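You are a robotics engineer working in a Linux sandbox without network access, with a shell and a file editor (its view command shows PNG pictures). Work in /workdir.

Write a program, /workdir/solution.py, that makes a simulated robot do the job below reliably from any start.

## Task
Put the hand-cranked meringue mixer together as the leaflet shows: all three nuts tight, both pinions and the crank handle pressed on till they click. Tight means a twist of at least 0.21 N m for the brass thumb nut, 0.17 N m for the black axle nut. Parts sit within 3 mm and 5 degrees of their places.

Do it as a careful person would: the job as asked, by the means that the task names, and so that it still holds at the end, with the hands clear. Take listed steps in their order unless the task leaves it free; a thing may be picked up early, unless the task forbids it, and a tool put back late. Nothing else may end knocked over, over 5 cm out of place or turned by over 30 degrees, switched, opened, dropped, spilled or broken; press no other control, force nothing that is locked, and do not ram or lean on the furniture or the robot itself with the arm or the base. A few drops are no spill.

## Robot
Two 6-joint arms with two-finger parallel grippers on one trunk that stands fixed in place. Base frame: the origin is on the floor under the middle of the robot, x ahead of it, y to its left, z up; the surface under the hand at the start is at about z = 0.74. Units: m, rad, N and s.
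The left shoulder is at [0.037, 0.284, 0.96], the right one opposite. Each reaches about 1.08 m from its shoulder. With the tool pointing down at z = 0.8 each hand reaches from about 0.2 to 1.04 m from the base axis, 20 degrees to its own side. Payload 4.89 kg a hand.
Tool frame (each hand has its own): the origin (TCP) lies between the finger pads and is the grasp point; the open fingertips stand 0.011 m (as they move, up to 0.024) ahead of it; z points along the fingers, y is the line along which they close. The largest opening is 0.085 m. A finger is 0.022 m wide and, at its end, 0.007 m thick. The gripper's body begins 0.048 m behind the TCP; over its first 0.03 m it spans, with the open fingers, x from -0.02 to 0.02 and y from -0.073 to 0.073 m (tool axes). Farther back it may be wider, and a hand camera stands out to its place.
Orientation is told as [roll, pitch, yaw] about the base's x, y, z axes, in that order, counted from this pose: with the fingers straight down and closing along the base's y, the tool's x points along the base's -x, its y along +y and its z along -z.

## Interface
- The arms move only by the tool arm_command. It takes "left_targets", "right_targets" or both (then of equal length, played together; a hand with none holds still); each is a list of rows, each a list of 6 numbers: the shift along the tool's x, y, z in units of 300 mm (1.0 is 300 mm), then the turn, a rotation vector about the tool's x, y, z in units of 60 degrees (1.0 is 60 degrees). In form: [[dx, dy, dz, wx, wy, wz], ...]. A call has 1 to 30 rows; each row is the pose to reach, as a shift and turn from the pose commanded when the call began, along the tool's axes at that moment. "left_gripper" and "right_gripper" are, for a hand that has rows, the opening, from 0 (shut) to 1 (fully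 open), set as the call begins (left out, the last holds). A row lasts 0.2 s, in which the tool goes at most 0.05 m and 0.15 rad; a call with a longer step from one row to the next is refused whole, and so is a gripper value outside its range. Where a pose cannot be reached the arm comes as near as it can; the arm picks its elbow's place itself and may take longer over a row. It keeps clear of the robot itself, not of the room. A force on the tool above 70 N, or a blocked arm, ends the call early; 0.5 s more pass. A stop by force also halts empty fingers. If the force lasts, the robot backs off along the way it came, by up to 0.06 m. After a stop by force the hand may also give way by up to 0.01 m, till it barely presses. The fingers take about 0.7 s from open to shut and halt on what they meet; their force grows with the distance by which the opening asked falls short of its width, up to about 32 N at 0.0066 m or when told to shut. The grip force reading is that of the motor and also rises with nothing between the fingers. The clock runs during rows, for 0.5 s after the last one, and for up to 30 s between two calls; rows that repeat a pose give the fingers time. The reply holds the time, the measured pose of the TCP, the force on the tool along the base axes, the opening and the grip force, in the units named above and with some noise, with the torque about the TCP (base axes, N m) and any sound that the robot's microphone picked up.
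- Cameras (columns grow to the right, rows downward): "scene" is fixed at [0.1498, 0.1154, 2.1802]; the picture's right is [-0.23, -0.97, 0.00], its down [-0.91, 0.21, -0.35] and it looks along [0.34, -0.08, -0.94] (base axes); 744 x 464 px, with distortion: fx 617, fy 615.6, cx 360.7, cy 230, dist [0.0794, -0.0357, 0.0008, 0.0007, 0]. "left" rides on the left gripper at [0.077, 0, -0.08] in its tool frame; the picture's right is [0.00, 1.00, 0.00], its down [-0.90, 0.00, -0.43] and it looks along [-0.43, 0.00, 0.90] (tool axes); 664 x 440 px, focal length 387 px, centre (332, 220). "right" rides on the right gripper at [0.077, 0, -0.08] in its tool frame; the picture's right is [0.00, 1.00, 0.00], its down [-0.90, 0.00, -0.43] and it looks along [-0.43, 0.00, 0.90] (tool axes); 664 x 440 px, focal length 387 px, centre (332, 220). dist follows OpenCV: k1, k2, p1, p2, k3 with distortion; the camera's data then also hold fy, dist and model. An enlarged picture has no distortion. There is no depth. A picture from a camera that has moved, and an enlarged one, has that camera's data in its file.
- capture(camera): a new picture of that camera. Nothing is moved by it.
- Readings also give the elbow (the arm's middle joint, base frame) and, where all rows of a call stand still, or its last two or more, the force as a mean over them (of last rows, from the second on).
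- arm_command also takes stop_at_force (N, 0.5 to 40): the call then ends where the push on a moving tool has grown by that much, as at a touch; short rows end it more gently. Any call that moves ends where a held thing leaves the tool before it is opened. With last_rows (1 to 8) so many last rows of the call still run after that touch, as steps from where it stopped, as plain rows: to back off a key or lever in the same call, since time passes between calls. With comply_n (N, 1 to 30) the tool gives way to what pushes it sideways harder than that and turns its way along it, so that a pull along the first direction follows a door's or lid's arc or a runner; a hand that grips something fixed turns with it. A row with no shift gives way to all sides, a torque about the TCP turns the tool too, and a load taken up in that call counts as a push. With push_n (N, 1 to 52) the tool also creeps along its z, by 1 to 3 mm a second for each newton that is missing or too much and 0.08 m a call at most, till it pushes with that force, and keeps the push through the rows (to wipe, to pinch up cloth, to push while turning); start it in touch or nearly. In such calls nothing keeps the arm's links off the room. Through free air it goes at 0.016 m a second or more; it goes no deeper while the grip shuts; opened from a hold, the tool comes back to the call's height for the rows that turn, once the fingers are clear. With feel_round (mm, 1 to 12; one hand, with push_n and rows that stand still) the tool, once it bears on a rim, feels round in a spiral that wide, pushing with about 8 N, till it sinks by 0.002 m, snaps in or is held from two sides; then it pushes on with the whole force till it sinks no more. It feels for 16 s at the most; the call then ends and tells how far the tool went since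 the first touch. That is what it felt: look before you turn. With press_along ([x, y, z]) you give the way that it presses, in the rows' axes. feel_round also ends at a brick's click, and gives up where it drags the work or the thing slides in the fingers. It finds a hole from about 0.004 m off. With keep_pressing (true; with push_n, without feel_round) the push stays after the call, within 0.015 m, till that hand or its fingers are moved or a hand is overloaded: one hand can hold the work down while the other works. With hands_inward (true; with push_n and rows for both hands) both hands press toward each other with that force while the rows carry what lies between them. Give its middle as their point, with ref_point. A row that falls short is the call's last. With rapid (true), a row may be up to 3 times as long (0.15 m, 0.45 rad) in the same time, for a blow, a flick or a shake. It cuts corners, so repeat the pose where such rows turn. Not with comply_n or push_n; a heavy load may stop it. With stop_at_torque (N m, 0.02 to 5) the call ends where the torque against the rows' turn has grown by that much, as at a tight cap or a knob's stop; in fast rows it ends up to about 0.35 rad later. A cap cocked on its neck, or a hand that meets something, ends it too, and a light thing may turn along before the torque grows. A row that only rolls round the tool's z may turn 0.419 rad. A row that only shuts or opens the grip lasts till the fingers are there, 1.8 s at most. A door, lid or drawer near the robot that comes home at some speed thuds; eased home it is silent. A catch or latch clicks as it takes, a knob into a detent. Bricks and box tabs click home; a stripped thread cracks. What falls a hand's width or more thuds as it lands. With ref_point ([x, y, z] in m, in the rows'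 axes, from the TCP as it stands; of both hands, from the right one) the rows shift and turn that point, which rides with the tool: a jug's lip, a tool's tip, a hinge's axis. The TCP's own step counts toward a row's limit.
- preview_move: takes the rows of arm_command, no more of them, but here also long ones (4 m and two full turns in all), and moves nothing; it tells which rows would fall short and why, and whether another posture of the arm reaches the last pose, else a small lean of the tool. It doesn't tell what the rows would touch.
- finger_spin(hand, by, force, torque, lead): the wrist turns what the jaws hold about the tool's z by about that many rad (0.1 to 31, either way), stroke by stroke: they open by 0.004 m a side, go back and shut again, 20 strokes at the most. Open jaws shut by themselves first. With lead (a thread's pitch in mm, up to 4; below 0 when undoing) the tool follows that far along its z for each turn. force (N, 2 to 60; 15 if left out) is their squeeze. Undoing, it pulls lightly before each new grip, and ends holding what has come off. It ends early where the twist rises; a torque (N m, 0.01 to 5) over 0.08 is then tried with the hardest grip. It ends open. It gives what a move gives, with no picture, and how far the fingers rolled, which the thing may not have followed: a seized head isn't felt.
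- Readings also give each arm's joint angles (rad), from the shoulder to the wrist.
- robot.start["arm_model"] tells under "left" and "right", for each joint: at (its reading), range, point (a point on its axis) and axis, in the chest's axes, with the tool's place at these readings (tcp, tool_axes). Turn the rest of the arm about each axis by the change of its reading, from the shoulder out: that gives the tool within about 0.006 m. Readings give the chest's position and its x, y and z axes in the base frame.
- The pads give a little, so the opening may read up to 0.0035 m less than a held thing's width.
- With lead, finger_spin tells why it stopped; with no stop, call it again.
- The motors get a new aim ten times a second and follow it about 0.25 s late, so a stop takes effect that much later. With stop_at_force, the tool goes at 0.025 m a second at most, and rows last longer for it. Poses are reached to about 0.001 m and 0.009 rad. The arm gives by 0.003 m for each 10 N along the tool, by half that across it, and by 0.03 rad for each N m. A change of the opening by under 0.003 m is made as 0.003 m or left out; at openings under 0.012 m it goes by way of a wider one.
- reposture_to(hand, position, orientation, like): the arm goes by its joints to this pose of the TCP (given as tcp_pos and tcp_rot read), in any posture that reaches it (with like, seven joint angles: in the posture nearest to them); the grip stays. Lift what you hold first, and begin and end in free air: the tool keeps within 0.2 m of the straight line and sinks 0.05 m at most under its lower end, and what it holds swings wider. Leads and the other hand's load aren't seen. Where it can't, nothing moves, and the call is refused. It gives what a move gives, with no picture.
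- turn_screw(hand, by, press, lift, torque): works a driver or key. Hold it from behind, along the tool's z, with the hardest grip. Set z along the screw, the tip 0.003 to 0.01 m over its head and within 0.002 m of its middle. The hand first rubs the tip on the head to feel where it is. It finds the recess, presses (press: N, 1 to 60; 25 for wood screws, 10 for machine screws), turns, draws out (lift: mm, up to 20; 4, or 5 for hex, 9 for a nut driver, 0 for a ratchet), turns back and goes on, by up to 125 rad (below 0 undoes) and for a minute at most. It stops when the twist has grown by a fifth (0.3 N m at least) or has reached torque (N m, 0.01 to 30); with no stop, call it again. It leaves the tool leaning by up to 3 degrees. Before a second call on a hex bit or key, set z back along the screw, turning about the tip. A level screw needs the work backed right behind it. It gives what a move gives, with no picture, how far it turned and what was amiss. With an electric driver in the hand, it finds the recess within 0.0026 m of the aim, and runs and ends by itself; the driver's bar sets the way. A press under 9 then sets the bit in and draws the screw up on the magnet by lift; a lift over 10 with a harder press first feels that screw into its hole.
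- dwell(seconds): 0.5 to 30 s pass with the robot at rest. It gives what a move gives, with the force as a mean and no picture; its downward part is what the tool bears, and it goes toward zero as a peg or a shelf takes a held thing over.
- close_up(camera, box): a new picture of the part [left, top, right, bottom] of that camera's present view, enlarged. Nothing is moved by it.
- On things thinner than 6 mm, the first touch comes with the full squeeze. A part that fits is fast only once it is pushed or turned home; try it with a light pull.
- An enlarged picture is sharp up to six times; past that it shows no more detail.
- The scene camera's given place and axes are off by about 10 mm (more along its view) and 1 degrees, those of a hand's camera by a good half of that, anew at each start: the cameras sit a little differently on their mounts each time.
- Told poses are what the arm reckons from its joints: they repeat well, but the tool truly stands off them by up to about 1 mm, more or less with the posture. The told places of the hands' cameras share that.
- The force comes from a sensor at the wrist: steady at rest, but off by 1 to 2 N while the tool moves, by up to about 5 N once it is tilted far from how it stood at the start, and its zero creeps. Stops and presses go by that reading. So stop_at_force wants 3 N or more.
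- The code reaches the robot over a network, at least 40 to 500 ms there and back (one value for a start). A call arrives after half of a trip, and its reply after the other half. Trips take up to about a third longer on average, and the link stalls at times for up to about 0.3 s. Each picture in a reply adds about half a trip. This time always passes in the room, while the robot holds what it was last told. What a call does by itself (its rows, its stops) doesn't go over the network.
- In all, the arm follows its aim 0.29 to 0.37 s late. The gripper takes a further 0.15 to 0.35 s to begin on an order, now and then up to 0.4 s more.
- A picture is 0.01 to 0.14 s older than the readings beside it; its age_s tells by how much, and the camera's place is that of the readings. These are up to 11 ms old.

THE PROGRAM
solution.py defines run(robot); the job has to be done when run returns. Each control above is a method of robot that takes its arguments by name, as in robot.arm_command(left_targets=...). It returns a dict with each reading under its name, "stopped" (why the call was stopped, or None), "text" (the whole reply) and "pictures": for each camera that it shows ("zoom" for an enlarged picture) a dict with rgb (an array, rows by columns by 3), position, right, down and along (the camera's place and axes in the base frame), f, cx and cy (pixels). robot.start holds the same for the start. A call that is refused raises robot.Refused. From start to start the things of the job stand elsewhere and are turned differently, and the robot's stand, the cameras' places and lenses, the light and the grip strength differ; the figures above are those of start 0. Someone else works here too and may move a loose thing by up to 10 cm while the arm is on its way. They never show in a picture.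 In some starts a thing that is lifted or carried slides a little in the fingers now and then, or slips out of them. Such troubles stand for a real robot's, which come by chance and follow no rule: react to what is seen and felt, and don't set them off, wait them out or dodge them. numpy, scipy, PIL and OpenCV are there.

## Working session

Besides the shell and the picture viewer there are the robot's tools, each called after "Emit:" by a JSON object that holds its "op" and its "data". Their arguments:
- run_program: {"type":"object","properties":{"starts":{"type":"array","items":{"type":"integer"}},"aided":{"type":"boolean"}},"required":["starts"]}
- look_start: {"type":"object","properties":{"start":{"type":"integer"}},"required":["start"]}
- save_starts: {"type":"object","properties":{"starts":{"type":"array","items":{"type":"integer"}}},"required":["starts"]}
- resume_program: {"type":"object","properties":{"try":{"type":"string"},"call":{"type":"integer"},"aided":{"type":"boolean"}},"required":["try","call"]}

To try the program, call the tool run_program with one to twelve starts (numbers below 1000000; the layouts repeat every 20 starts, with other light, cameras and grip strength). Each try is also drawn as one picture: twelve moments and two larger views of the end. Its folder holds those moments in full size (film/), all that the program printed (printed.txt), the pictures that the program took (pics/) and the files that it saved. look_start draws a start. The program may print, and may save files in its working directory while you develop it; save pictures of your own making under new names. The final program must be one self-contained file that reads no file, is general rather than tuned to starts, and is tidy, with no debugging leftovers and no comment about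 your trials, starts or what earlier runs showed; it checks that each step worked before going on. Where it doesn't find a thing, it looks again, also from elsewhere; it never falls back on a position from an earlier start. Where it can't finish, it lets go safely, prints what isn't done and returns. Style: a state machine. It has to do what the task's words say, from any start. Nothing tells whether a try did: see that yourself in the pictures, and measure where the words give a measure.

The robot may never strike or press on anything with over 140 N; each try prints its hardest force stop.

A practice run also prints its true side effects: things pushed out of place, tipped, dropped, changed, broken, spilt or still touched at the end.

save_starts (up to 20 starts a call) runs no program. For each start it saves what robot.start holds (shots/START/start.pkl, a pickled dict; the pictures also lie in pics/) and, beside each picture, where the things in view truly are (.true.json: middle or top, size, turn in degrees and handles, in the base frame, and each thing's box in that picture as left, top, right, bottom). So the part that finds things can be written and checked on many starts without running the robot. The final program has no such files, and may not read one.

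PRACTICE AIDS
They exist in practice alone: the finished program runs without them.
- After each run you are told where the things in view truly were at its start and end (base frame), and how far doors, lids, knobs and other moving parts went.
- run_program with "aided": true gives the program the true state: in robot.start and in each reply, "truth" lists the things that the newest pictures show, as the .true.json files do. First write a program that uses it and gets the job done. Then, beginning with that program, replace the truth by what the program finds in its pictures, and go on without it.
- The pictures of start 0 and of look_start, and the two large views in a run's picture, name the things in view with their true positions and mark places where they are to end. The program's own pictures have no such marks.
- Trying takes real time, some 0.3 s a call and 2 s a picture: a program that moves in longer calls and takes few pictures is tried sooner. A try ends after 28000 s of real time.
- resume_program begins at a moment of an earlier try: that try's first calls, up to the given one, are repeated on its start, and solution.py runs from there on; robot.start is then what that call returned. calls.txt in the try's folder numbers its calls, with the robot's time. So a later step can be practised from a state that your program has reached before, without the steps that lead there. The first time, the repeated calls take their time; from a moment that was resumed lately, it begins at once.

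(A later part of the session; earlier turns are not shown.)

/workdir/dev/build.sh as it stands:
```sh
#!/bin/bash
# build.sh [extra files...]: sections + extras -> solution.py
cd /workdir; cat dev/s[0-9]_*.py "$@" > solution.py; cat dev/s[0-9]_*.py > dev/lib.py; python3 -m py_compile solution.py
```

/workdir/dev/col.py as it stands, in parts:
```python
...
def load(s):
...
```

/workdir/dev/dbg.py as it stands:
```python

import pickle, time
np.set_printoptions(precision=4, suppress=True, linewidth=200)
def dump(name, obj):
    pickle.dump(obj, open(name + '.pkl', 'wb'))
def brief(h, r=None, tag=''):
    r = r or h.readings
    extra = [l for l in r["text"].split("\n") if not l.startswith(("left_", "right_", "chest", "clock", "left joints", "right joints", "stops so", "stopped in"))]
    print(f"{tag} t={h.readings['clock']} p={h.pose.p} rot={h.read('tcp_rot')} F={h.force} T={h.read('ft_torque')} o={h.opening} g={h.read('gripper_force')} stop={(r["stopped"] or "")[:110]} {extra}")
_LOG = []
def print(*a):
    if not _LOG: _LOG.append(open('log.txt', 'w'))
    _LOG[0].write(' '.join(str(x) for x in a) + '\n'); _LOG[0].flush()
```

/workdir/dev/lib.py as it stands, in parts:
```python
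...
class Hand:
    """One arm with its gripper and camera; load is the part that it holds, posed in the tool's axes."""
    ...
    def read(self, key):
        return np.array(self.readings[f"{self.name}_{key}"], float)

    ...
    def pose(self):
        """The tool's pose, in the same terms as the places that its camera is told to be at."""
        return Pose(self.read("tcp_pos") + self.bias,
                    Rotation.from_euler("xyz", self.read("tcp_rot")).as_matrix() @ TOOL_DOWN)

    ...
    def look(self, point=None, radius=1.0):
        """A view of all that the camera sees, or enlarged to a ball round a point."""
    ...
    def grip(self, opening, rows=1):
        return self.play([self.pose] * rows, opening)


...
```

```bash
cd /workdir/dev; cat > t_w.py <<'E'

import builtins
def run(robot):
    rd=dict(robot.start)
    if 'pictures' not in rd or 'right' not in rd.get('pictures',{}):
        robot.start['pictures']={n:robot.capture(camera=n)['pictures'][n] for n in ('left','right')}
    if 'arm_model' not in robot.start: robot.start['arm_model']=pickle.load(open('/workdir/shots/10/start.pkl','rb'))['arm_model']
    h=Hand(robot,'right',rd)
    def snap(tag):
        v=h.look(h.pose(Z*0.022),0.025); cv2.imwrite(f'o{tag}.jpg',v.rgb[::-1,::-1,::-1])
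        builtins.print(tag,h.read('tcp_pos'),h.read('tcp_rot'),h.opening,h.read('contact_force'),h.read('gripper_force'))
    snap('001_a'); h.grip(0); snap('002_b'); h.grip(0.036); snap('003_c')
E
./build.sh dev/dbg.py dev/t_w.py; cat t_res19.py
```

```text
AM={'left': {'at': [0.07645, 0.23859, 0.0, 1.58214, 1.82073, 1.5708, 0.07679], 'range': [[-2.96706, 2.96706], [-1.65806, 1.95477], [0.0, 0.0], [0.03491, 2.86234], [-1.15192, 4.76475], [-2.96706, 2.96706], [-3.05433, 3.05433]], 'point': [[0.06, 0.42, 0.0], [0.0495, 0.2824, 0.0], [0.0495, 0.2824, 0.0], [0.1596, 0.4054, 0.413], [0.5383, 0.3764, 0.316], [0.5286, 0.2497, 0.316], [0.6283, 0.2421, 0.216]], 'axis': [[0.0, 0.0, -1.0], [0.0763, 0.9971, 0.0], [0.0, 0.0, 0.0], [0.0763, 0.9971, 0.0], [-0.0763, -0.9971, 0.0], [0.9971, -0.0763, 0.0], [0.0, 0.0001, 1.0]], 'slides': [False, False, False, False, False, False, False], 'tcp': [0.6283, 0.2421, 0.074], 'tool_axes': [[-1.0, -0.0003, 0.0], [-0.0003, 1.0, -0.0001], [0.0, -0.0001, -1.0]]}, 'right': {'at': [0.09547, 0.14015, 0.0, 1.56905, 1.70903, 1.57045, 0.09582], 'range': [[-2.96706, 2.96706], [-1.65806, 1.95477], [0.0, 0.0], [0.03491, 2.86234], [-1.15192, 4.76475], [-2.96706, 2.96706], [-3.05433, 3.05433]], 'point': [[0.06, -0.42, 0.0], [0.0468, -0.2826, 0.0], [0.0468, -0.2826, 0.0], [0.1184, -0.4074, 0.4208], [0.5049, -0.3703, 0.3668], [0.4928, -0.2439, 0.3668], [0.5923, -0.2343, 0.2667]], 'axis': [[0.0, 0.0, 1.0], [-0.0954, 0.9954, 0.0], [0.0, 0.0, 0.0], [-0.0954, 0.9954, 0.0], [0.0954, -0.9954, 0.0], [-0.9954, -0.0954, 0.0001], [-0.0002, 0.0003, -1.0]], 'slides': [False, False, False, False, False, False, False], 'tcp': [0.5923, -0.2343, 0.1247], 'tool_axes': [[-1.0, 0.0003, 0.0002], [0.0003, 1.0, 0.0003], [-0.0002, 0.0003, -1.0]]}}

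def resume(robot):
    rd=dict(robot.start)
    print(list(rd))
    if 'arm_model' not in rd: robot.start['arm_model']=AM
    if 'left_tcp_pos' not in rd: rd.update(robot.dwell(seconds=0.5))
    L,R = (Hand(robot, n, rd) for n in ('left', 'right'))
    R.mount=CAMERA_ON_TOOL.nudged(np.array([-0.001,0.0079,0.001,-0.014,-0.0055,0.0114]))
    L.mount=CAMERA_ON_TOOL.nudged(np.array([0.0059,0.0038,-0.0075,-0.0032,0.0011,0.0029]))
    L.bias=R.bias=np.zeros(3)
    return L,R
```

Emit:
{"op": "resume_program", "data": {"try": "010_start50", "call": 374}}

```text
start 50: the program ran to its end; ended at 1093 s after 7 calls; force stops 0; side effects: none; picture: runs/011_start50/film.png
truly, at the start (base frame, m): beater stand middle [0.555, -0.12, 0.801], turned -90.0 degrees; bowl ring middle [0.528, 0.109, 0.757], turned 89.0 degrees; copper bowl middle [0.502, 0.275, 0.787], turned 149.0 degrees; bridge middle [0.683, 0.124, 0.786], turned -102.0 degrees; balloon beater middle [0.731, -0.284, 0.798], turned 88.0 degrees; balloon beater middle [0.715, -0.409, 0.798], turned 89.0 degrees; spacer middle [0.585, -0.378, 0.755], turned -102.0 degrees; big gear middle [0.506, -0.545, 0.763], turned 37.0 degrees; washer middle [0.646, -0.377, 0.759], turned 89.0 degrees; brass thumb nut middle [0.495, -0.33, 0.756], turned 53.0 degrees; pinion middle [0.569, -0.329, 0.755], turned -94.0 degrees; brass thumb nut middle [0.592, -0.281, 0.756], turned -5.0 degrees; pinion middle [0.557, -0.43, 0.755], turned 103.0 degrees; black axle nut middle [0.608, -0.473, 0.757], turned 7.0 degrees; crank handle middle [0.375, -0.413, 0.75], turned -169.0 degrees; drying board middle [0.62, -0.412, 0.761], turned -91.0 degrees
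truly, at the end (base frame, m): beater stand middle [0.555, -0.12, 0.801], turned -90.0 degrees; bowl ring middle [0.556, -0.119, 0.764], turned 115.0 degrees; copper bowl middle [0.556, -0.118, 0.8], turned 126.0 degrees; bridge middle [0.571, -0.12, 0.87], turned -90.0 degrees; balloon beater middle [0.556, -0.097, 0.822], turned 85.0 degrees; balloon beater middle [0.556, -0.144, 0.822], turned 89.0 degrees; big gear middle [0.601, -0.12, 0.877], turned -88.0 degrees; washer middle [0.646, -0.385, 0.759], turned 90.0 degrees; brass thumb nut middle [0.555, -0.034, 0.857], turned 52.0 degrees; pinion middle [0.556, -0.144, 0.867], turned -26.0 degrees; brass thumb nut middle [0.555, -0.206, 0.857], turned -80.0 degrees; pinion middle [0.556, -0.097, 0.867], turned 103.0 degrees; black axle nut middle [0.608, -0.479, 0.757], turned 7.0 degrees; drying board middle [0.62, -0.419, 0.761], turned -91.0 degrees; leaflet middle [0.88, -0.12, 0.873], turned -90.0 degrees; drying board middle [0.599, 0.183, 0.749], turned -91.0 degrees
001_a [ 0.645  -0.3783  0.7828] [-0.004 -0.014 -0.005] 0.0364 [ 1.1  1.1 -0.1] 0.1
002_b [ 0.645  -0.3778  0.785 ] [-0.004 -0.014 -0.005] 0.0 [-0.2  2.8  6.3] 32.2
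003_c [ 0.645  -0.3778  0.7853] [-0.005 -0.014 -0.005] 0.036 [1.4 0.8 0.3] 0.1
```

```bash
cd /workdir; wc -l dev/s[0-9]_*.py
```

```text
  106 dev/s0_head.py
  158 dev/s1_arm.py
   98 dev/s2_cam.py
  167 dev/s3_shape.py
   52 dev/s4_parts.py
  143 dev/s5_fit.py
  311 dev/s6_find.py
  439 dev/s7_plan.py
  495 dev/s8_job.py
 1969 total
```

```bash
cd /workdir; cat dev/s0_head.py dev/s1_arm.py
```

```text
"""Assembles the hand-cranked meringue mixer in the order of its leaflet."""
import itertools
from contextlib import suppress
from dataclasses import dataclass
from enum import Enum, auto

import cv2
import numpy as np
from scipy.optimize import least_squares
from scipy.spatial.transform import Rotation

MM = 0.001
X, Y, Z = np.eye(3)
TOOL_DOWN = np.diag([-1.0, 1.0, -1.0])


class Trouble(Exception):
    """A step did not work out; the state machine looks again and retries."""


class Lost(Trouble):
    """A thing is not where it was thought to be; the whole table has to be looked over."""


class Askew(Trouble):
    """The part in the fingers lies in an unknown way; it has to be set down and taken anew."""


# ---------------------------------------------------------------- geometry

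def unit(v):
    v = np.asarray(v, float)
    return v / np.maximum(np.linalg.norm(v, axis=-1, keepdims=True), 1e-12)


def norm(v):
    return np.linalg.norm(v, axis=-1)


def turn(rotvec):
    return Rotation.from_rotvec(rotvec).as_matrix()


def rotvec(matrix):
    return Rotation.from_matrix(matrix).as_rotvec()


def wrap(angle, period=2 * np.pi):
    return (angle + period / 2) % period - period / 2


def angle_between(a, b):
    return float(np.arccos(np.clip(unit(a) @ unit(b), -1, 1)))


def swing(a, b):
    """The shortest rotation that takes direction a to direction b."""
    axis = np.cross(a, b)
    if norm(axis) < 1e-9:
        axis = np.cross(a, X if abs(a[0]) < 0.9 else Y)
    return turn(unit(axis) * angle_between(a, b))


def heading(v):
    return float(np.arctan2(v[1], v[0]))


def level(angle):
    return np.array([np.cos(angle), np.sin(angle), 0.0])


def tool_axes(yaw=0.0, lean=0.0):
    """Fingers down, turned by yaw; a positive lean raises the camera's side."""
    return turn(Z * yaw) @ turn(Y * lean) @ TOOL_DOWN


class Pose:
    """A rigid placement: position p and axes R."""

    def __init__(self, p=(0, 0, 0), R=np.eye(3)):
        self.p, self.R = np.array(p, float), np.array(R, float)

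    def __matmul__(self, other):
        return Pose(self.p + self.R @ other.p, self.R @ other.R)

    def __call__(self, points):
        return np.asarray(points, float) @ self.R.T + self.p

    @property
    def inv(self):
        return Pose(-self.R.T @ self.p, self.R.T)

    @property
    def axis(self):
        return self.R[:, 2]

    def shifted(self, by):
        return Pose(self.p + by, self.R)

    def spun(self, angle):
        return Pose(self.p, self.R @ turn(Z * angle))

    def nudged(self, step):
        """Shifted by step[:3] and turned about its own origin by step[3:]."""
        return Pose(self.p + step[:3], turn(step[3:]) @ self.R)


# ---------------------------------------------------------------- arms

CAMERA_ON_TOOL = Pose([0.077, 0, -0.08],
                      np.array([[0, 1, 0], [-0.9032, 0, -0.4292], [-0.4292, 0, 0.9032]]).T)
FULL_OPENING = 0.085


class Linkage:
    """Closed-form inverse kinematics of one arm, in the posture it starts in."""

    def __init__(self, model, chest):
        points, axes = chest(model["point"]), np.array(model["axis"]) @ chest.R.T
        tool = Pose(chest(model["tcp"]), chest.R @ np.array(model["tool_axes"]).T)
        side = unit(axes[1])
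        self.base = points[0]
        self.hand_length = float((tool.p - points[5]) @ tool.axis)
        wrist = tool.p - tool.axis * self.hand_length
        self.offsets = [float((q - self.base) @ side) for q in (points[1], points[3], points[4], wrist)]
        self.upper = float(norm(np.cross(points[3] - points[1], side)))
        self.fore = float(norm(np.cross(points[4] - points[3], side)))
        forward = unit(np.cross(tool.axis, side))
        self.wrist_length = float((wrist - points[5]) @ forward)
        self.roll_limit = model["range"][6][1]
        self.roll_sign = float(np.sign(axes[6] @ tool.axis))
        self.roll_zero = model["at"][6] - self.roll_sign * self._roll(tool, forward)

    @staticmethod
    def _roll(tool, forward):
        return np.arctan2(forward @ tool.R[:, 1], -forward @ tool.R[:, 0])

    def solve(self, tool):
        """The last joint's angle and the corners of the arm, or None out of reach."""
        wrist = tool.p - tool.axis * self.hand_length
        span = norm((wrist - self.base)[:2])
        if span < abs(self.offsets[3]) + 0.09:
            return None
        ahead = level(heading(wrist - self.base) - np.arcsin(self.offsets[3] / span))
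        side = np.cross(Z, ahead)
        forward = np.cross(tool.axis, side)
        if norm(forward) < 0.3:
            return None
        forward = unit(forward)
        knuckle = wrist - forward * self.wrist_length
        u, w = (knuckle - self.base) @ ahead, knuckle[2] - self.base[2]
        reach = np.hypot(u, w)
        if not 0.2 < reach < self.upper + self.fore - 0.012:
            return None
        rise = np.arctan2(w, u) + np.arccos((self.upper ** 2 + reach ** 2 - self.fore ** 2) / (2 * self.upper * reach))
        elbow = self.base + self.upper * (ahead * np.cos(rise) + Z * np.sin(rise)) + side * self.offsets[1]
        forearm_end = knuckle + side * (self.offsets[2] - self.offsets[3])
        roll = wrap(self.roll_zero + self.roll_sign * self._roll(tool, forward))
        return roll, (elbow, forearm_end, knuckle, wrist, side, forward)


class Hand:
    """One arm with its gripper and camera; load is the part that it holds, posed in the tool's axes."""

    def __init__(self, robot, name, readings):
        self.robot, self.name, self.readings = robot, name, readings
        self.side = 1 if name == "left" else -1
        chest = Pose(readings["chest position"], np.array(readings["chest axes"]).T)
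        self.linkage = Linkage(robot.start["arm_model"][name], chest)
        self.mount, self.bias, self.tone = CAMERA_ON_TOOL, np.zeros(3), None
        picture = robot.start["pictures"][name]
        self.picture_size, self.focal = np.array(picture["rgb"].shape[1::-1]), float(picture["f"])
        self.load, self.snaps = None, 0

    def read(self, key):
        return np.array(self.readings[f"{self.name}_{key}"], float)

    @property
    def pose(self):
        """The tool's pose, in the same terms as the places that its camera is told to be at."""
        return Pose(self.read("tcp_pos") + self.bias,
                    Rotation.from_euler("xyz", self.read("tcp_rot")).as_matrix() @ TOOL_DOWN)

    @property
    def opening(self):
        return float(self.read("opening"))

    @property
    def carried(self):
        return self.load and Thing(self.load.kind, self.load.shape, self.pose @ self.load.pose)

    def call(self, control, **arguments):
        try:
            reply = getattr(self.robot, control)(**arguments)
        except self.robot.Refused as refusal:
            raise Trouble(f"{control} was refused: {refusal}") from None
        self.readings.update(reply)
        heard = " ".join(line for line in reply["text"].splitlines() if line.startswith("heard"))
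        self.snaps += "snap" in heard or "click" in heard
        return reply

    def look(self, point=None, radius=1.0):
        """A view of all that the camera sees, or enlarged to a ball round a point."""
        size, focal = self.picture_size, self.focal
        local = (self.pose @ self.mount).inv(point if point is not None else self.pose.p)
        half = size / size[1] * max(radius * focal / local[2], size[1] / 12)
        if half[1] < 0.45 * size[1]:
            centre = np.clip(size / 2 + focal * local[:2] / local[2], half, size - half)
            box = [int(v) for v in (*(centre - half), *(centre + half))]
            picture = self.call("close_up", camera=self.name, box=box)["pictures"]["zoom"]
        else:
            picture = self.call("capture", camera=self.name)["pictures"][self.name]
        view = View(picture, self.mount, self.opening)
        self.bias = view.tool.p - self.read("tcp_pos")
        return view

    def play(self, poses, opening=None, **options):
        """Runs through the poses, one a row; returns the last reply."""
        start, reply = self.pose, None
        while poses:
            rows = []
            for pose in poses[:30]:
                step = start.inv @ pose
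                spin = rotvec(step.R)
                if rows and norm(spin) > 2.8:
                    break
                rows.append([float(v) for v in (*step.p / 0.3, *spin / np.radians(60))])
            arguments = {f"{self.name}_targets": rows}
            if opening is not None:
                arguments[f"{self.name}_gripper"] = float(np.clip(opening / FULL_OPENING, 0, 1))
            reply = self.call("arm_command", **arguments, **options)
            if reply["stopped"]:
                break
            start, poses = poses[len(rows) - 1], poses[len(rows):]
        return reply

    def line(self, start, goal, step=0.04):
        """Poses along a straight line, rolled the way that the wrist allows; None if out of reach."""
        tilt = rotvec(swing(start.axis, goal.axis)) if angle_between(start.axis, goal.axis) > 1e-6 else np.zeros(3)
        roll = rotvec((turn(tilt) @ start.R).T @ goal.R)[2]
        for spin in (roll, roll - 2 * np.pi * np.sign(roll)):
            count = int(max(norm(goal.p - start.p) / step, np.hypot(spin, norm(tilt)) / min(0.13, step * 8))) + 1
            poses = [Pose(start.p + (goal.p - start.p) * t, turn(tilt * t) @ start.R).spun(spin * t)
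                     for t in np.arange(count + 1) / count]
            solved = [self.linkage.solve(pose) for pose in poses]
            if any(s is None for s in solved):
                return None
            rolls = np.unwrap([s[0] for s in solved])
            if np.all(np.abs(rolls) <= max(self.linkage.roll_limit - 0.04, abs(rolls[0]))):
                return poses[1:]
        return None

    def move(self, goal, step=0.04, rest=2, opening=None, **options):
        poses = self.line(self.pose, goal, step)
        if poses is None:
            raise Trouble(f"the {self.name} hand cannot reach {goal.p.round(3)}")
        return self.play(poses + [goal] * rest, opening, **options)

    def shift(self, by, **options):
        return self.move(self.pose.shifted(by), **options)

    def grip(self, opening, rows=1):
        return self.play([self.pose] * rows, opening)
```

```bash
cd /workdir; cat dev/s2_cam.py dev/s3_shape.py dev/s4_parts.py dev/s5_fit.py
```

```text
# ---------------------------------------------------------------- cameras

class View:
    """A picture with the corrected pose of its camera and the hand that took it."""

    def __init__(self, picture, mount, opening):
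        axes = np.array([picture["right"], picture["down"], picture["along"]], float).T
        told = Pose(picture["position"], Rotation.from_matrix(axes).as_matrix())
        self.tool = told @ CAMERA_ON_TOOL.inv
        self.mount, self.rgb, self.opening = mount, picture["rgb"], opening
        self.f, self.centre = float(picture["f"]), np.array([picture["cx"], picture["cy"]], float) - 0.5
        self.size = np.array(self.rgb.shape[1::-1])

    @property
    def camera(self):
        return self.tool @ self.mount

    def project(self, points):
        local = self.camera.inv(points)
        return self.centre + self.f * local[..., :2] / np.maximum(local[..., 2:], 1e-3)

    def depth(self, points):
        return (np.asarray(points, float) - self.camera.p) @ self.camera.axis

    def local_rays(self, pixels):
        flat = (np.asarray(pixels, float) - self.centre) / self.f
        return unit(np.concatenate([flat, np.ones(flat.shape[:-1] + (1,))], -1))

    def rays(self, pixels):
        return self.local_rays(pixels) @ self.camera.R.T

    def on_plane(self, pixels, height):
        rays = self.rays(pixels)
        return self.camera.p + rays * (height - self.camera.p[2]) / np.minimum(rays[..., 2:], -1e-3)

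    def shows(self, pixels, margin=2):
        return np.all((pixels >= margin) & (pixels <= self.size - 1 - margin), axis=-1)


def meet(origins_a, rays_a, origins_b, rays_b):
    """Where pairs of rays pass each other, and the angle by which they miss."""
    across = np.cross(rays_a, rays_b)
    base = origins_b - origins_a
    square = np.maximum(np.sum(across * across, -1), 1e-9)
    along_a = np.sum(np.cross(base, rays_b) * across, -1) / square
    along_b = np.sum(np.cross(base, rays_a) * across, -1) / square
    points = (origins_a + rays_a * along_a[..., None] + origins_b + rays_b * along_b[..., None]) / 2
    miss = np.sum(base * across, -1) / np.sqrt(square) / np.maximum(np.hypot(along_a, along_b), 0.1)
    return points, np.where(np.minimum(along_a, along_b) > 0.12, miss, 1.0)


def matched_rays(views):
    """Features seen in two views: the views' numbers and the rays in their cameras."""
    sift, matcher = cv2.SIFT_create(3000, contrastThreshold=0.012, enable_precise_upscale=True), cv2.BFMatcher()
    found = []
    for view in views:
        gray = cv2.cvtColor(view.rgb, cv2.COLOR_RGB2GRAY)
        gray = cv2.convertScaleAbs(gray, alpha=220 / max(np.percentile(gray, 99), 1))
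        points, descriptors = sift.detectAndCompute(gray, None)
        found.append((view.local_rays([p.pt for p in points]), descriptors))
    matches = []
    for i, j in itertools.combinations(range(len(views)), 2):
        for best, second in matcher.knnMatch(found[i][1], found[j][1], k=2):
            if best.distance < 0.7 * second.distance:
                matches.append((i, j, found[i][0][best.queryIdx], found[j][0][best.trainIdx]))
    return [np.array(column) for column in zip(*matches)]


def calibrate(views):
    """Finds the camera's mount from overlapping views; also gives the points they share."""
    first, second, rays_a, rays_b = matched_rays(views)
    spread = np.concatenate([[8 * MM] * 3, [0.012] * 3] + [[0.15 * MM] * 3 + [0.0003] * 3] * len(views))

    def intersect(x, keep):
        steps = (x * spread).reshape(-1, 6)
        mount = CAMERA_ON_TOOL.nudged(steps[0])
        cameras = [view.tool.nudged(step) @ mount for view, step in zip(views, steps[1:])]
        origins, axes = np.array([c.p for c in cameras]), np.array([c.R for c in cameras])
        i, j = first[keep], second[keep]
        return meet(origins[i], np.einsum("nij,nj->ni", axes[i], rays_a[keep]),
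                    origins[j], np.einsum("nij,nj->ni", axes[j], rays_b[keep]))

    x, everything = np.zeros(len(spread)), np.ones(len(first), bool)
    for gate in (0.03, 0.008, 0.003, 0.0015):
        keep = np.abs(intersect(x, everything)[1]) < gate
        if keep.sum() < 150:
            raise Trouble("too few features to calibrate the camera")

        def residuals(y):
            miss = intersect(y, keep)[1] / gate * 3
            return np.concatenate([np.arcsinh(miss) * gate / 0.003, y])

        x = least_squares(residuals, x, method="lm", max_nfev=8 * len(x)).x
    mount = CAMERA_ON_TOOL.nudged((x * spread)[:6])
    wide = keep & (norm(np.array([v.tool.p for v in views])[first] - np.array([v.tool.p for v in views])[second]) > 0.06)
    return mount, intersect(x, wide)[0]


# ---------------------------------------------------------------- shapes

def circle(radius, count=48, at=(0, 0)):
    angles = np.arange(count) * 2 * np.pi / count
    return np.stack([at[0] + radius * np.cos(angles), at[1] + radius * np.sin(angles)], 1)


def lobed(outer, inner, count):
    angles = np.arange(count * 6) * np.pi / 3 / count
    radii = (outer + inner) / 2 + (outer - inner) / 2 * np.cos(count * angles)
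    return circle(1, count * 6) * radii[:, None]


def toothed(tip, root, count, tip_width, root_width):
    tooth = np.array([[root, -root_width / 2], [tip, -tip_width / 2], [tip, tip_width / 2], [root, root_width / 2]])
    return np.concatenate([tooth @ turn(Z * 2 * np.pi * k / count)[:2, :2].T for k in range(count)])


def lift(flat, height):
    return np.column_stack([flat, np.broadcast_to(height, len(flat))])


class Region:
    """A flat outline with holes, as a fine raster for inside tests."""

    CELL = 0.1 * MM

    def __init__(self, loops):
        self.origin = loops[0].min(0) - 2 * self.CELL
        cells = [np.round((loop - self.origin) / self.CELL).astype(np.int32) for loop in loops]
        self.raster = np.zeros(cells[0].max(0)[::-1] + 3, np.uint8)
        cv2.fillPoly(self.raster, cells, 1)

    def contains(self, u, v):
        column = np.clip((u - self.origin[0]) / self.CELL + 0.5, 0, self.raster.shape[1] - 1).astype(int)
        row = np.clip((v - self.origin[1]) / self.CELL + 0.5, 0, self.raster.shape[0] - 1).astype(int)
        return self.raster[row, column] > 0


def along_loop(loop, spacing):
    """Evenly spaced points on a counter-clockwise loop, with their tangents and outward normals."""
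    sides = np.roll(loop, -1, 0) - loop
    ends = np.cumsum(norm(sides))
    stations = (np.arange(int(ends[-1] / spacing)) + 0.5) * spacing
    side = np.searchsorted(ends, stations)
    tangents = unit(sides)[side]
    points = loop[side] + sides[side] - tangents * (ends[side] - stations)[:, None]
    return points, tangents, tangents[:, ::-1] * (1, -1)


class Prism:
    """An upright extrusion of an outline with holes (mm)."""

    def __init__(self, outline, low, high, holes=(), spacing=1.0, painted=True):
        loops = [np.array(outline, float) * MM] + [np.array(hole, float)[::-1] * MM for hole in holes]
        self.low, self.high, self.painted = low * MM, high * MM, painted
        self.region, self.loop = Region(loops), loops[0]
        points, tangents, normals = (np.concatenate(c) for c in zip(*(along_loop(l, spacing * MM) for l in loops)))
        self.creases = [np.concatenate(c) for c in zip(*(
            (lift(points, z), lift(tangents, 0), unit(lift(normals, up)))
            for z, up in ((self.low, -1), (self.high, 1))))]
        hull = cv2.convexHull((self.loop / MM).astype(np.float32))[:, 0] * MM
        hull = hull[::max(1, len(hull) // 32)]
        self.corners = np.concatenate([lift(hull, self.low), lift(hull, self.high)])
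        self.heights = np.linspace(self.low, self.high, int((high - low) / spacing) + 2)[1:-1]

    def contains(self, q):
        return (q[..., 2] > self.low) & (q[..., 2] < self.high) & self.region.contains(q[..., 0], q[..., 1])

    def surface(self, spacing):
        rim = along_loop(self.loop, spacing)[0]
        low, high = self.loop.min(0), self.loop.max(0)
        face = np.mgrid[low[0]:high[0]:spacing, low[1]:high[1]:spacing].reshape(2, -1).T
        face = face[self.region.contains(*face.T)]
        heights = np.linspace(self.low, self.high, int((self.high - self.low) / spacing) + 2)
        return np.concatenate([lift(rim, z) for z in heights] + [lift(face, z) for z in (self.low, self.high)])

    def edges(self, eye):
        sight = unit(self.loop - eye[:2])
        across = unit(-eye[:2])[::-1] * (1, -1)
        rims = [(lift(np.tile(self.loop[np.argmax(sight @ across * s)], (len(self.heights), 1)), self.heights),
                 np.tile(Z, (len(self.heights), 1)), np.tile([*across * s, 0], (len(self.heights), 1))) for s in (1, -1)]
        return [np.concatenate(c) for c in zip(self.creases, *rims)]


class Turned:
    """A body of revolution from its counter-clockwise (radius, height) profile (mm)."""

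    def __init__(self, profile, at=(0, 0), spacing=1.0, painted=True):
        loop = np.array(profile, float) * MM
        self.loop, self.at, self.painted = loop, np.array([*at, 0.0]) * MM, painted
        self.region = Region([np.where(loop[:, :1] > 0, loop, loop - (MM, 0))])
        points, tangents, normals = along_loop(loop, spacing * MM)
        outer = (points[:, 0] > 0) & (normals[:, 0] > 0.1)
        self.flank = points[outer], tangents[outer], normals[outer]
        after = unit(np.roll(loop, -1, 0) - loop)
        creases = [(np.zeros((0, 3)),) * 3]
        for (radius, z), a, b in zip(loop, np.roll(after, 1, 0), after):
            if radius > 0 and a[0] * b[1] - a[1] * b[0] > 0.62:
                ring, out = circle(1, max(12, int(2 * np.pi * radius / spacing / MM))), unit(a - b)
                creases.append((lift(ring * radius, z) + self.at, lift(ring[:, ::-1] * (-1, 1), 0),
                                lift(ring * out[0], out[1])))
        self.creases = [np.concatenate(c) for c in zip(*creases)]
        hull = cv2.convexHull((loop / MM).astype(np.float32))[:, 0] * MM
        self.corners = np.concatenate([lift(circle(r, 24), z) for r, z in hull if r > 0]) + self.at

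    def contains(self, q):
        return self.region.contains(np.hypot(q[..., 0] - self.at[0], q[..., 1] - self.at[1]), q[..., 2])

    def surface(self, spacing):
        profile = np.concatenate([along_loop(self.loop, spacing)[0], self.loop])
        return np.concatenate([lift(circle(r, int(2 * np.pi * r / spacing) + 1), z) for r, z in profile]) + self.at

    def edges(self, eye):
        eye = eye - self.at
        points, tangents, normals = self.flank
        cosine = (points[:, 0] - (eye[2] - points[:, 1]) * normals[:, 1] / normals[:, 0]) / max(norm(eye[:2]), 1e-6)
        seen = np.abs(cosine) < 0.98
        rims = []
        for s in (1, -1):
            angles = heading(eye) + s * np.arccos(cosine[seen])
            ring = np.stack([np.cos(angles), np.sin(angles)], 1)
            point, tangent, normal = (lift(ring * v[seen, :1], v[seen, 1]) for v in self.flank)
            rims.append((point + self.at, unit(np.cross(normal, point - eye)), normal))
        return [np.concatenate(c) for c in zip(self.creases, *rims)]


class Shape:
    """Solids that make up a thing, with envelopes for its wiry bits; the origin is the middle of its underside."""

    def __init__(self, *solids, period=0.0, envelopes=(), spacing=2.5):
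        self.solids, self.period = solids, period
        self.corners = np.concatenate([s.corners for s in (*solids, *envelopes)])
        self.low, self.high = self.corners.min(0), self.corners.max(0)
        self.height = self.high[2]
        self.middle = Z * self.height / 2
        self.reach = float(norm(self.corners - self.middle).max())
        self.skin = np.concatenate([s.surface(spacing * MM) for s in (*solids, *envelopes)])
        self.paint = np.concatenate([s.surface(spacing * MM) for s in solids if s.painted])
        self.heart = Z * self.paint[:, 2].mean()
        self.paint_reach = float(norm(self.paint - self.heart).max())

    def contains(self, points):
        near = np.all((points > self.low - 0.5 * MM) & (points < self.high + 0.5 * MM), -1)
        inside = np.zeros(near.shape, bool)
        inside[near] = np.any([s.contains(points[near]) for s in self.solids], 0)
        return inside

    def blocks(self, points, rays, count=48, crowding=1.7):
        """Whether rays that leave the points run into this shape; the probes crowd at the rays' starts."""
        start = np.maximum(np.sum((self.middle - points) * rays, 1) - self.reach, 0)
        steps = 0.2 * MM + 2 * self.reach * np.linspace(0, 1, count) ** crowding
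        return self.contains(points[:, None] + rays[:, None] * (start[:, None] + steps)[..., None]).any(1)

    def edges(self, eye):
        """The edges seen from eye: points, tangents, normals, and which bound the painted outline."""
        found = [(*e, np.full(len(e[0]), s.painted)) for s in self.solids for e in [s.edges(eye)]]
        points, tangents, normals, painted = (np.concatenate(c) for c in zip(*found))
        off = points + normals * 0.3 * MM
        rays = unit(eye - off)
        seen = ~self.blocks(off, rays)
        outward = unit(np.cross(tangents, rays))
        outward *= np.sign(np.sum(outward * normals, 1))[:, None]
        outline = ~self.blocks((points + outward * 0.4 * MM)[seen], -rays[seen]) & painted[seen]
        return points[seen], tangents[seen], outward[seen], outline


# ---------------------------------------------------------------- the mixer's parts (mm)

POST, SOCKET, AXLE, CRANK = 86.0, 24.0, 45.9, 31.0
CUPS = np.array([(95, 5, 9), (95, 90, 9)]) * MM


def mirrored(half):
    return half + [(x, -y) for x, y in reversed(half)]


def pin(radius, low, high):
    return [(0, low), (radius, low), (radius, high - 1), (radius - 1, high), (0, high)]


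def stud(radius, low, shoulder, thread, high):
    return [(0, low), (radius, low), (radius, shoulder)] + pin(thread, shoulder, high)[1:]


SHAPES = {
    "stand": Shape(
        Prism(mirrored([(-62, -104.4), (62, -104.4)]), 1.2, 14.8, spacing=4),
        Turned([(0, 14), (39.8, 14), (39.8, 22), (0, 22)], spacing=3),
        *(Turned(stud(9, 14, 102, 3.9, 122), (0, s * POST), 2, painted=False) for s in (1, -1)), period=np.pi),
    "board": Shape(Prism(mirrored([(-145, -140), (145, -140)]), 0, 9, spacing=5), period=np.pi, spacing=3.5),
    "cup": Shape(Turned([(17.5, 0), (22, 0), (22, 34), (17.5, 34)], spacing=2)),
    "ring": Shape(Turned([(42.7, 0), (51, 0), (51, 16), (43.9, 16), (41.5, 12), (41.5, 2)], spacing=3)),
    "bowl": Shape(Turned([(0, 0), (38, 0), (41, 6), (41, 14), (46.2, 20), (55, 32), (59.9, 46), (60.6, 62), (61, 76),
                          (59.4, 76), (59, 62), (58.3, 46), (53.4, 32), (44.6, 21), (39, 15), (0, 15)], spacing=3)),
    "bridge": Shape(
        Prism(mirrored([(-28, -51), (-15, -51), (-15, -102), (15, -102), (15, -51), (28, -51), (28, -15), (60, -15)]),
              0, 8, [circle(r, 48, (0, s * y)) for r, y in ((4.5, POST), (19.3, SOCKET)) for s in (1, -1)], 2.5),
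        Turned(stud(5, 8, 44, 3, 56), (AXLE, 0), painted=False), period=2 * np.pi),
    "thumb nut": Shape(Prism(lobed(14.7, 14.1, 12), 4, 14, [circle(4.2)]),
                       Turned([(4.2, 0), (10, 0), (10, 4), (4.2, 4)]), period=np.pi / 6),
    "beater": Shape(
        Turned([(0, 64), (15, 64), (18.8, 69.5), (18.8, 75.5), (21.9, 75.5), (21.9, 85), (0, 85)], spacing=1.5),
        Turned(pin(3.9, 85, 98), painted=False),
        envelopes=[Turned([(0, 0), (8, 0), (14, 6), (15, 14), (4, 50), (3, 64), (0, 64)])]),
    "pinion": Shape(Prism(toothed(13.35, 9.95, 15, 1.5, 2.5), 0, 13, [circle(4.3)], 0.9), period=2 * np.pi / 15),
    "spacer": Shape(Turned([(6.5, 0), (10.5, 0), (10.5, 13), (6.5, 13), (5.4, 11.4), (5.4, 1.6)])),
    "gear": Shape(Prism(toothed(41.25, 37.95, 50, 1.4, 2.6), 0, 8, [circle(5.4)], 2.3),
                  Turned([(5.4, 8), (12, 8), (12, 22), (5.4, 22)]),
                  Turned(pin(3.7, 8, 28), (CRANK, 0), painted=False), period=2 * np.pi),
    "washer": Shape(Turned([(3.4, 0), (11, 0), (11, 3), (3.4, 3)])),
    "cap nut": Shape(Prism(lobed(13.1, 11.85, 8), 0, 11, [circle(4)]),
                     Turned([(0, 11), (11.1, 11), (11.1, 13.5), (10.3, 15), (9, 15.8), (7, 16), (0, 16)]),
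                     period=np.pi / 4),
    "handle": Shape(Turned([(5.3, 0), (7.75, 0), (7.75, 31.5), (11.2, 40), (11.3, 50), (10.6, 53), (8.7, 55),
                            (4, 56), (0, 56), (0, 20), (4, 20), (4, 2)])),
}


# ---------------------------------------------------------------- fitting shapes to pictures

def fingertip(opening):
    """How far the fingertips stand ahead of the TCP."""
    return float(np.interp(opening, [0, 0.015, 0.03, 0.045, 0.065, 0.085],
                           [0.024, 0.0243, 0.0235, 0.0217, 0.0175, 0.011]))


def behind_fingers(view, points):
    """Which points the hand's own fingers hide from its camera."""
    eye = view.tool.inv(view.camera.p)
    sight = view.tool.inv(points) - eye
    tip, half = fingertip(view.opening), view.opening / 2
    hidden = np.zeros(len(points), bool)
    for width, inner, outer, front in ((0.012, -0.0005, 0.010, 0.001), (0.012, 0.004, 0.016, -0.004),
                                       (0.021, -0.003, 0.03, -0.036)):
        for s in (1, -1):
            box = np.array([[-width, s * (half + inner), -0.1], [width, s * (half + outer), tip + front]])
            crossings = (box[:, None] - eye) / np.where(sight == 0, 1e-9, sight)
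            hidden |= crossings.min(0).max(1) < np.minimum(crossings.max(0).min(1), 0.995)
    return hidden


@dataclass
class Fit:
    """A shape's pose, with the shares of its edges and of its colour that the pictures bear out."""
    pose: Pose
    support: float
    count: int
    colour: float = 1.0

    @property
    def merit(self):
        return (self.support - 0.5) * np.sqrt(self.count)

    @property
    def sound(self):
        return self.support > 0.56 and self.colour > 0.3

    @property
    def likely(self):
        return self.sound or (self.support > 0.38 and self.colour > 0.7)


class Evidence:
    """One view made ready for edge fitting; mask tells how much each pixel looks like the part."""

    def __init__(self, view, mask=None, screens=()):
        self.view, self.screens = view, screens
        logs = np.log(view.rgb.astype(np.float32) + 12)
        colour = logs @ np.float32([[0.33, 1.3, 0.45], [0.33, -1.3, 0.45], [0.33, 0, -0.9]])
        self.layers = np.dstack([colour, np.zeros_like(logs[..., 0]) if mask is None else mask.astype(np.float32)])
        self.masked, self.blurred = mask is not None, {}

    def visible(self, points):
        """Which points are in the picture, and behind neither the fingers nor a screen."""
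        view = self.view
        seen = view.shows(view.project(points), 4) & ~behind_fingers(view, points)
        for screen in self.screens:
            local = screen.pose.inv(points[seen])
            rays = unit(screen.pose.inv(view.camera.p) - local)
            seen[seen] = ~screen.shape.blocks(local, rays, int(screen.shape.reach / (0.8 * MM)), 1)
        return seen

    def edges(self, shape, pose):
        """The shape's edges that this view can see, in the shape's own axes."""
        found = shape.edges(pose.inv(self.view.camera.p))
        seen = self.visible(pose(found[0]))
        return [column[seen] for column in found]

    def profiles(self, pixels, normals, stride, outline):
        """Edge strength at 25 stations across each edge."""
        blur = float(max(0.8, np.round(stride * 1.5) / 2))
        if blur not in self.blurred:
            self.blurred[blur] = cv2.GaussianBlur(self.layers, (0, 0), blur)
        stations = np.arange(-14, 15) * stride
        tangents = normals[:, ::-1] * (1, -1)
        samples = 0
        for aside in (-2, 0, 2):
            at = (pixels + tangents * aside * blur)[:, None] + normals[:, None] * stations[:, None]
            samples = samples + cv2.remap(self.blurred[blur], at.astype(np.float32), None, cv2.INTER_LINEAR,
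                                          borderMode=cv2.BORDER_REPLICATE) / 3
        change = samples[:, 4:] - samples[:, :-4] + samples[:, 3:-1] - samples[:, 1:-3]
        strength = norm(change[..., :3])
        strength = strength / (strength + 0.15)
        if self.masked:
            leaving = np.clip(0.3 - change[..., 3], 0.08, 1.3)
            strength *= np.where(outline[:, None], leaving, 1)
        return strength


def edge_offsets(evidence, edges, pose, span):
    """For each model edge the offset to the picture's edge, its strength, and its gradient by the pose."""
    view = evidence.view
    points, tangents, outward, outline = edges
    world = pose(points)
    pixels, scale = view.project(world), view.f / view.depth(world)
    across = unit(np.cross(tangents @ pose.R.T, world - view.camera.p))
    across *= np.sign(np.sum(across * (outward @ pose.R.T), 1))[:, None]
    normals = unit((across @ view.camera.R)[:, :2])
    stride = max(0.6, float(np.median(scale)) * span / 12)
    strength = evidence.profiles(pixels, normals, stride, outline)
    stations = np.arange(-12, 13)
    peaks = np.zeros_like(strength)
    middle = strength[:, 1:-1]
    peaks[:, 1:-1] = middle * ((middle >= strength[:, :-2]) & (middle > strength[:, 2:]))
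    best = np.clip(np.argmax(peaks * np.exp(-(stations / 11) ** 2), 1), 1, 23)
    a, b, c = (strength[np.arange(len(best)), best + k] for k in (-1, 0, 1))
    station = stations[best] + np.clip((a - c) / np.minimum(2 * (a + c - 2 * b), -1e-6), -0.5, 0.5)
    gradient = np.hstack([across, np.cross(world - pose.p, across)])
    return station * stride / scale, peaks[np.arange(len(best)), best], gradient, stride * 12 / np.median(scale)


def fit_shape(shape, pose, evidence, spans=(3, 2, 1.2, 0.7), prior=None):
    """Pulls a shape onto the edges in the pictures; prior is (pose, 6 x 6 information) or None."""
    for span in spans:
        edges = [e.edges(shape, pose) for e in evidence]
        if sum(len(e[0]) for e in edges) < 20:
            return Fit(pose, 0.0, 1)
        for _ in range(3):
            found = [edge_offsets(e, seen, pose, span * MM) for e, seen in zip(evidence, edges) if len(seen[0])]
            offsets, strengths, gradients = (np.concatenate(c) for c in list(zip(*found))[:3])
            scale = max(f[3] for f in found) / 5
            damping = np.diag([1.0] * 3 + [shape.reach ** 2] * 3) * 0.02 / scale ** 2
            pull, spring, step = np.zeros(6), np.zeros((6, 6)), np.zeros(6)
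            if prior is not None:
                spring = prior[1]
                pull = spring @ np.concatenate([prior[0].p - pose.p, rotvec(prior[0].R @ pose.R.T)])
            for loosen in (2.5, 1.6, 1, 1):
                weights = strengths / (1 + ((offsets - gradients @ step) / (scale * loosen)) ** 2) ** 2
                weighted = gradients.T * weights / (3 * scale) ** 2
                step = np.linalg.solve(weighted @ gradients + spring + damping, weighted @ offsets + pull)
            pose = pose.nudged(step)
    misses = (offsets - gradients @ step) / (scale * 1.6)
    return Fit(pose, float(np.mean(np.minimum(strengths / 0.4, 1) * np.exp(-misses ** 2))), len(misses))


def stiffness(shift, tilt, axes=np.eye(3), lever=np.zeros(3)):
    """The information matrix of a pose known to these spreads along the axes, about a point off its origin."""
    change = np.kron(np.eye(2), axes.T)
    change[:3, 3:] = axes.T @ np.cross(np.eye(3), lever).T
    return change.T @ np.diag(1 / np.concatenate([np.ones(3) * shift, np.ones(3) * tilt]) ** 2) @ change
```

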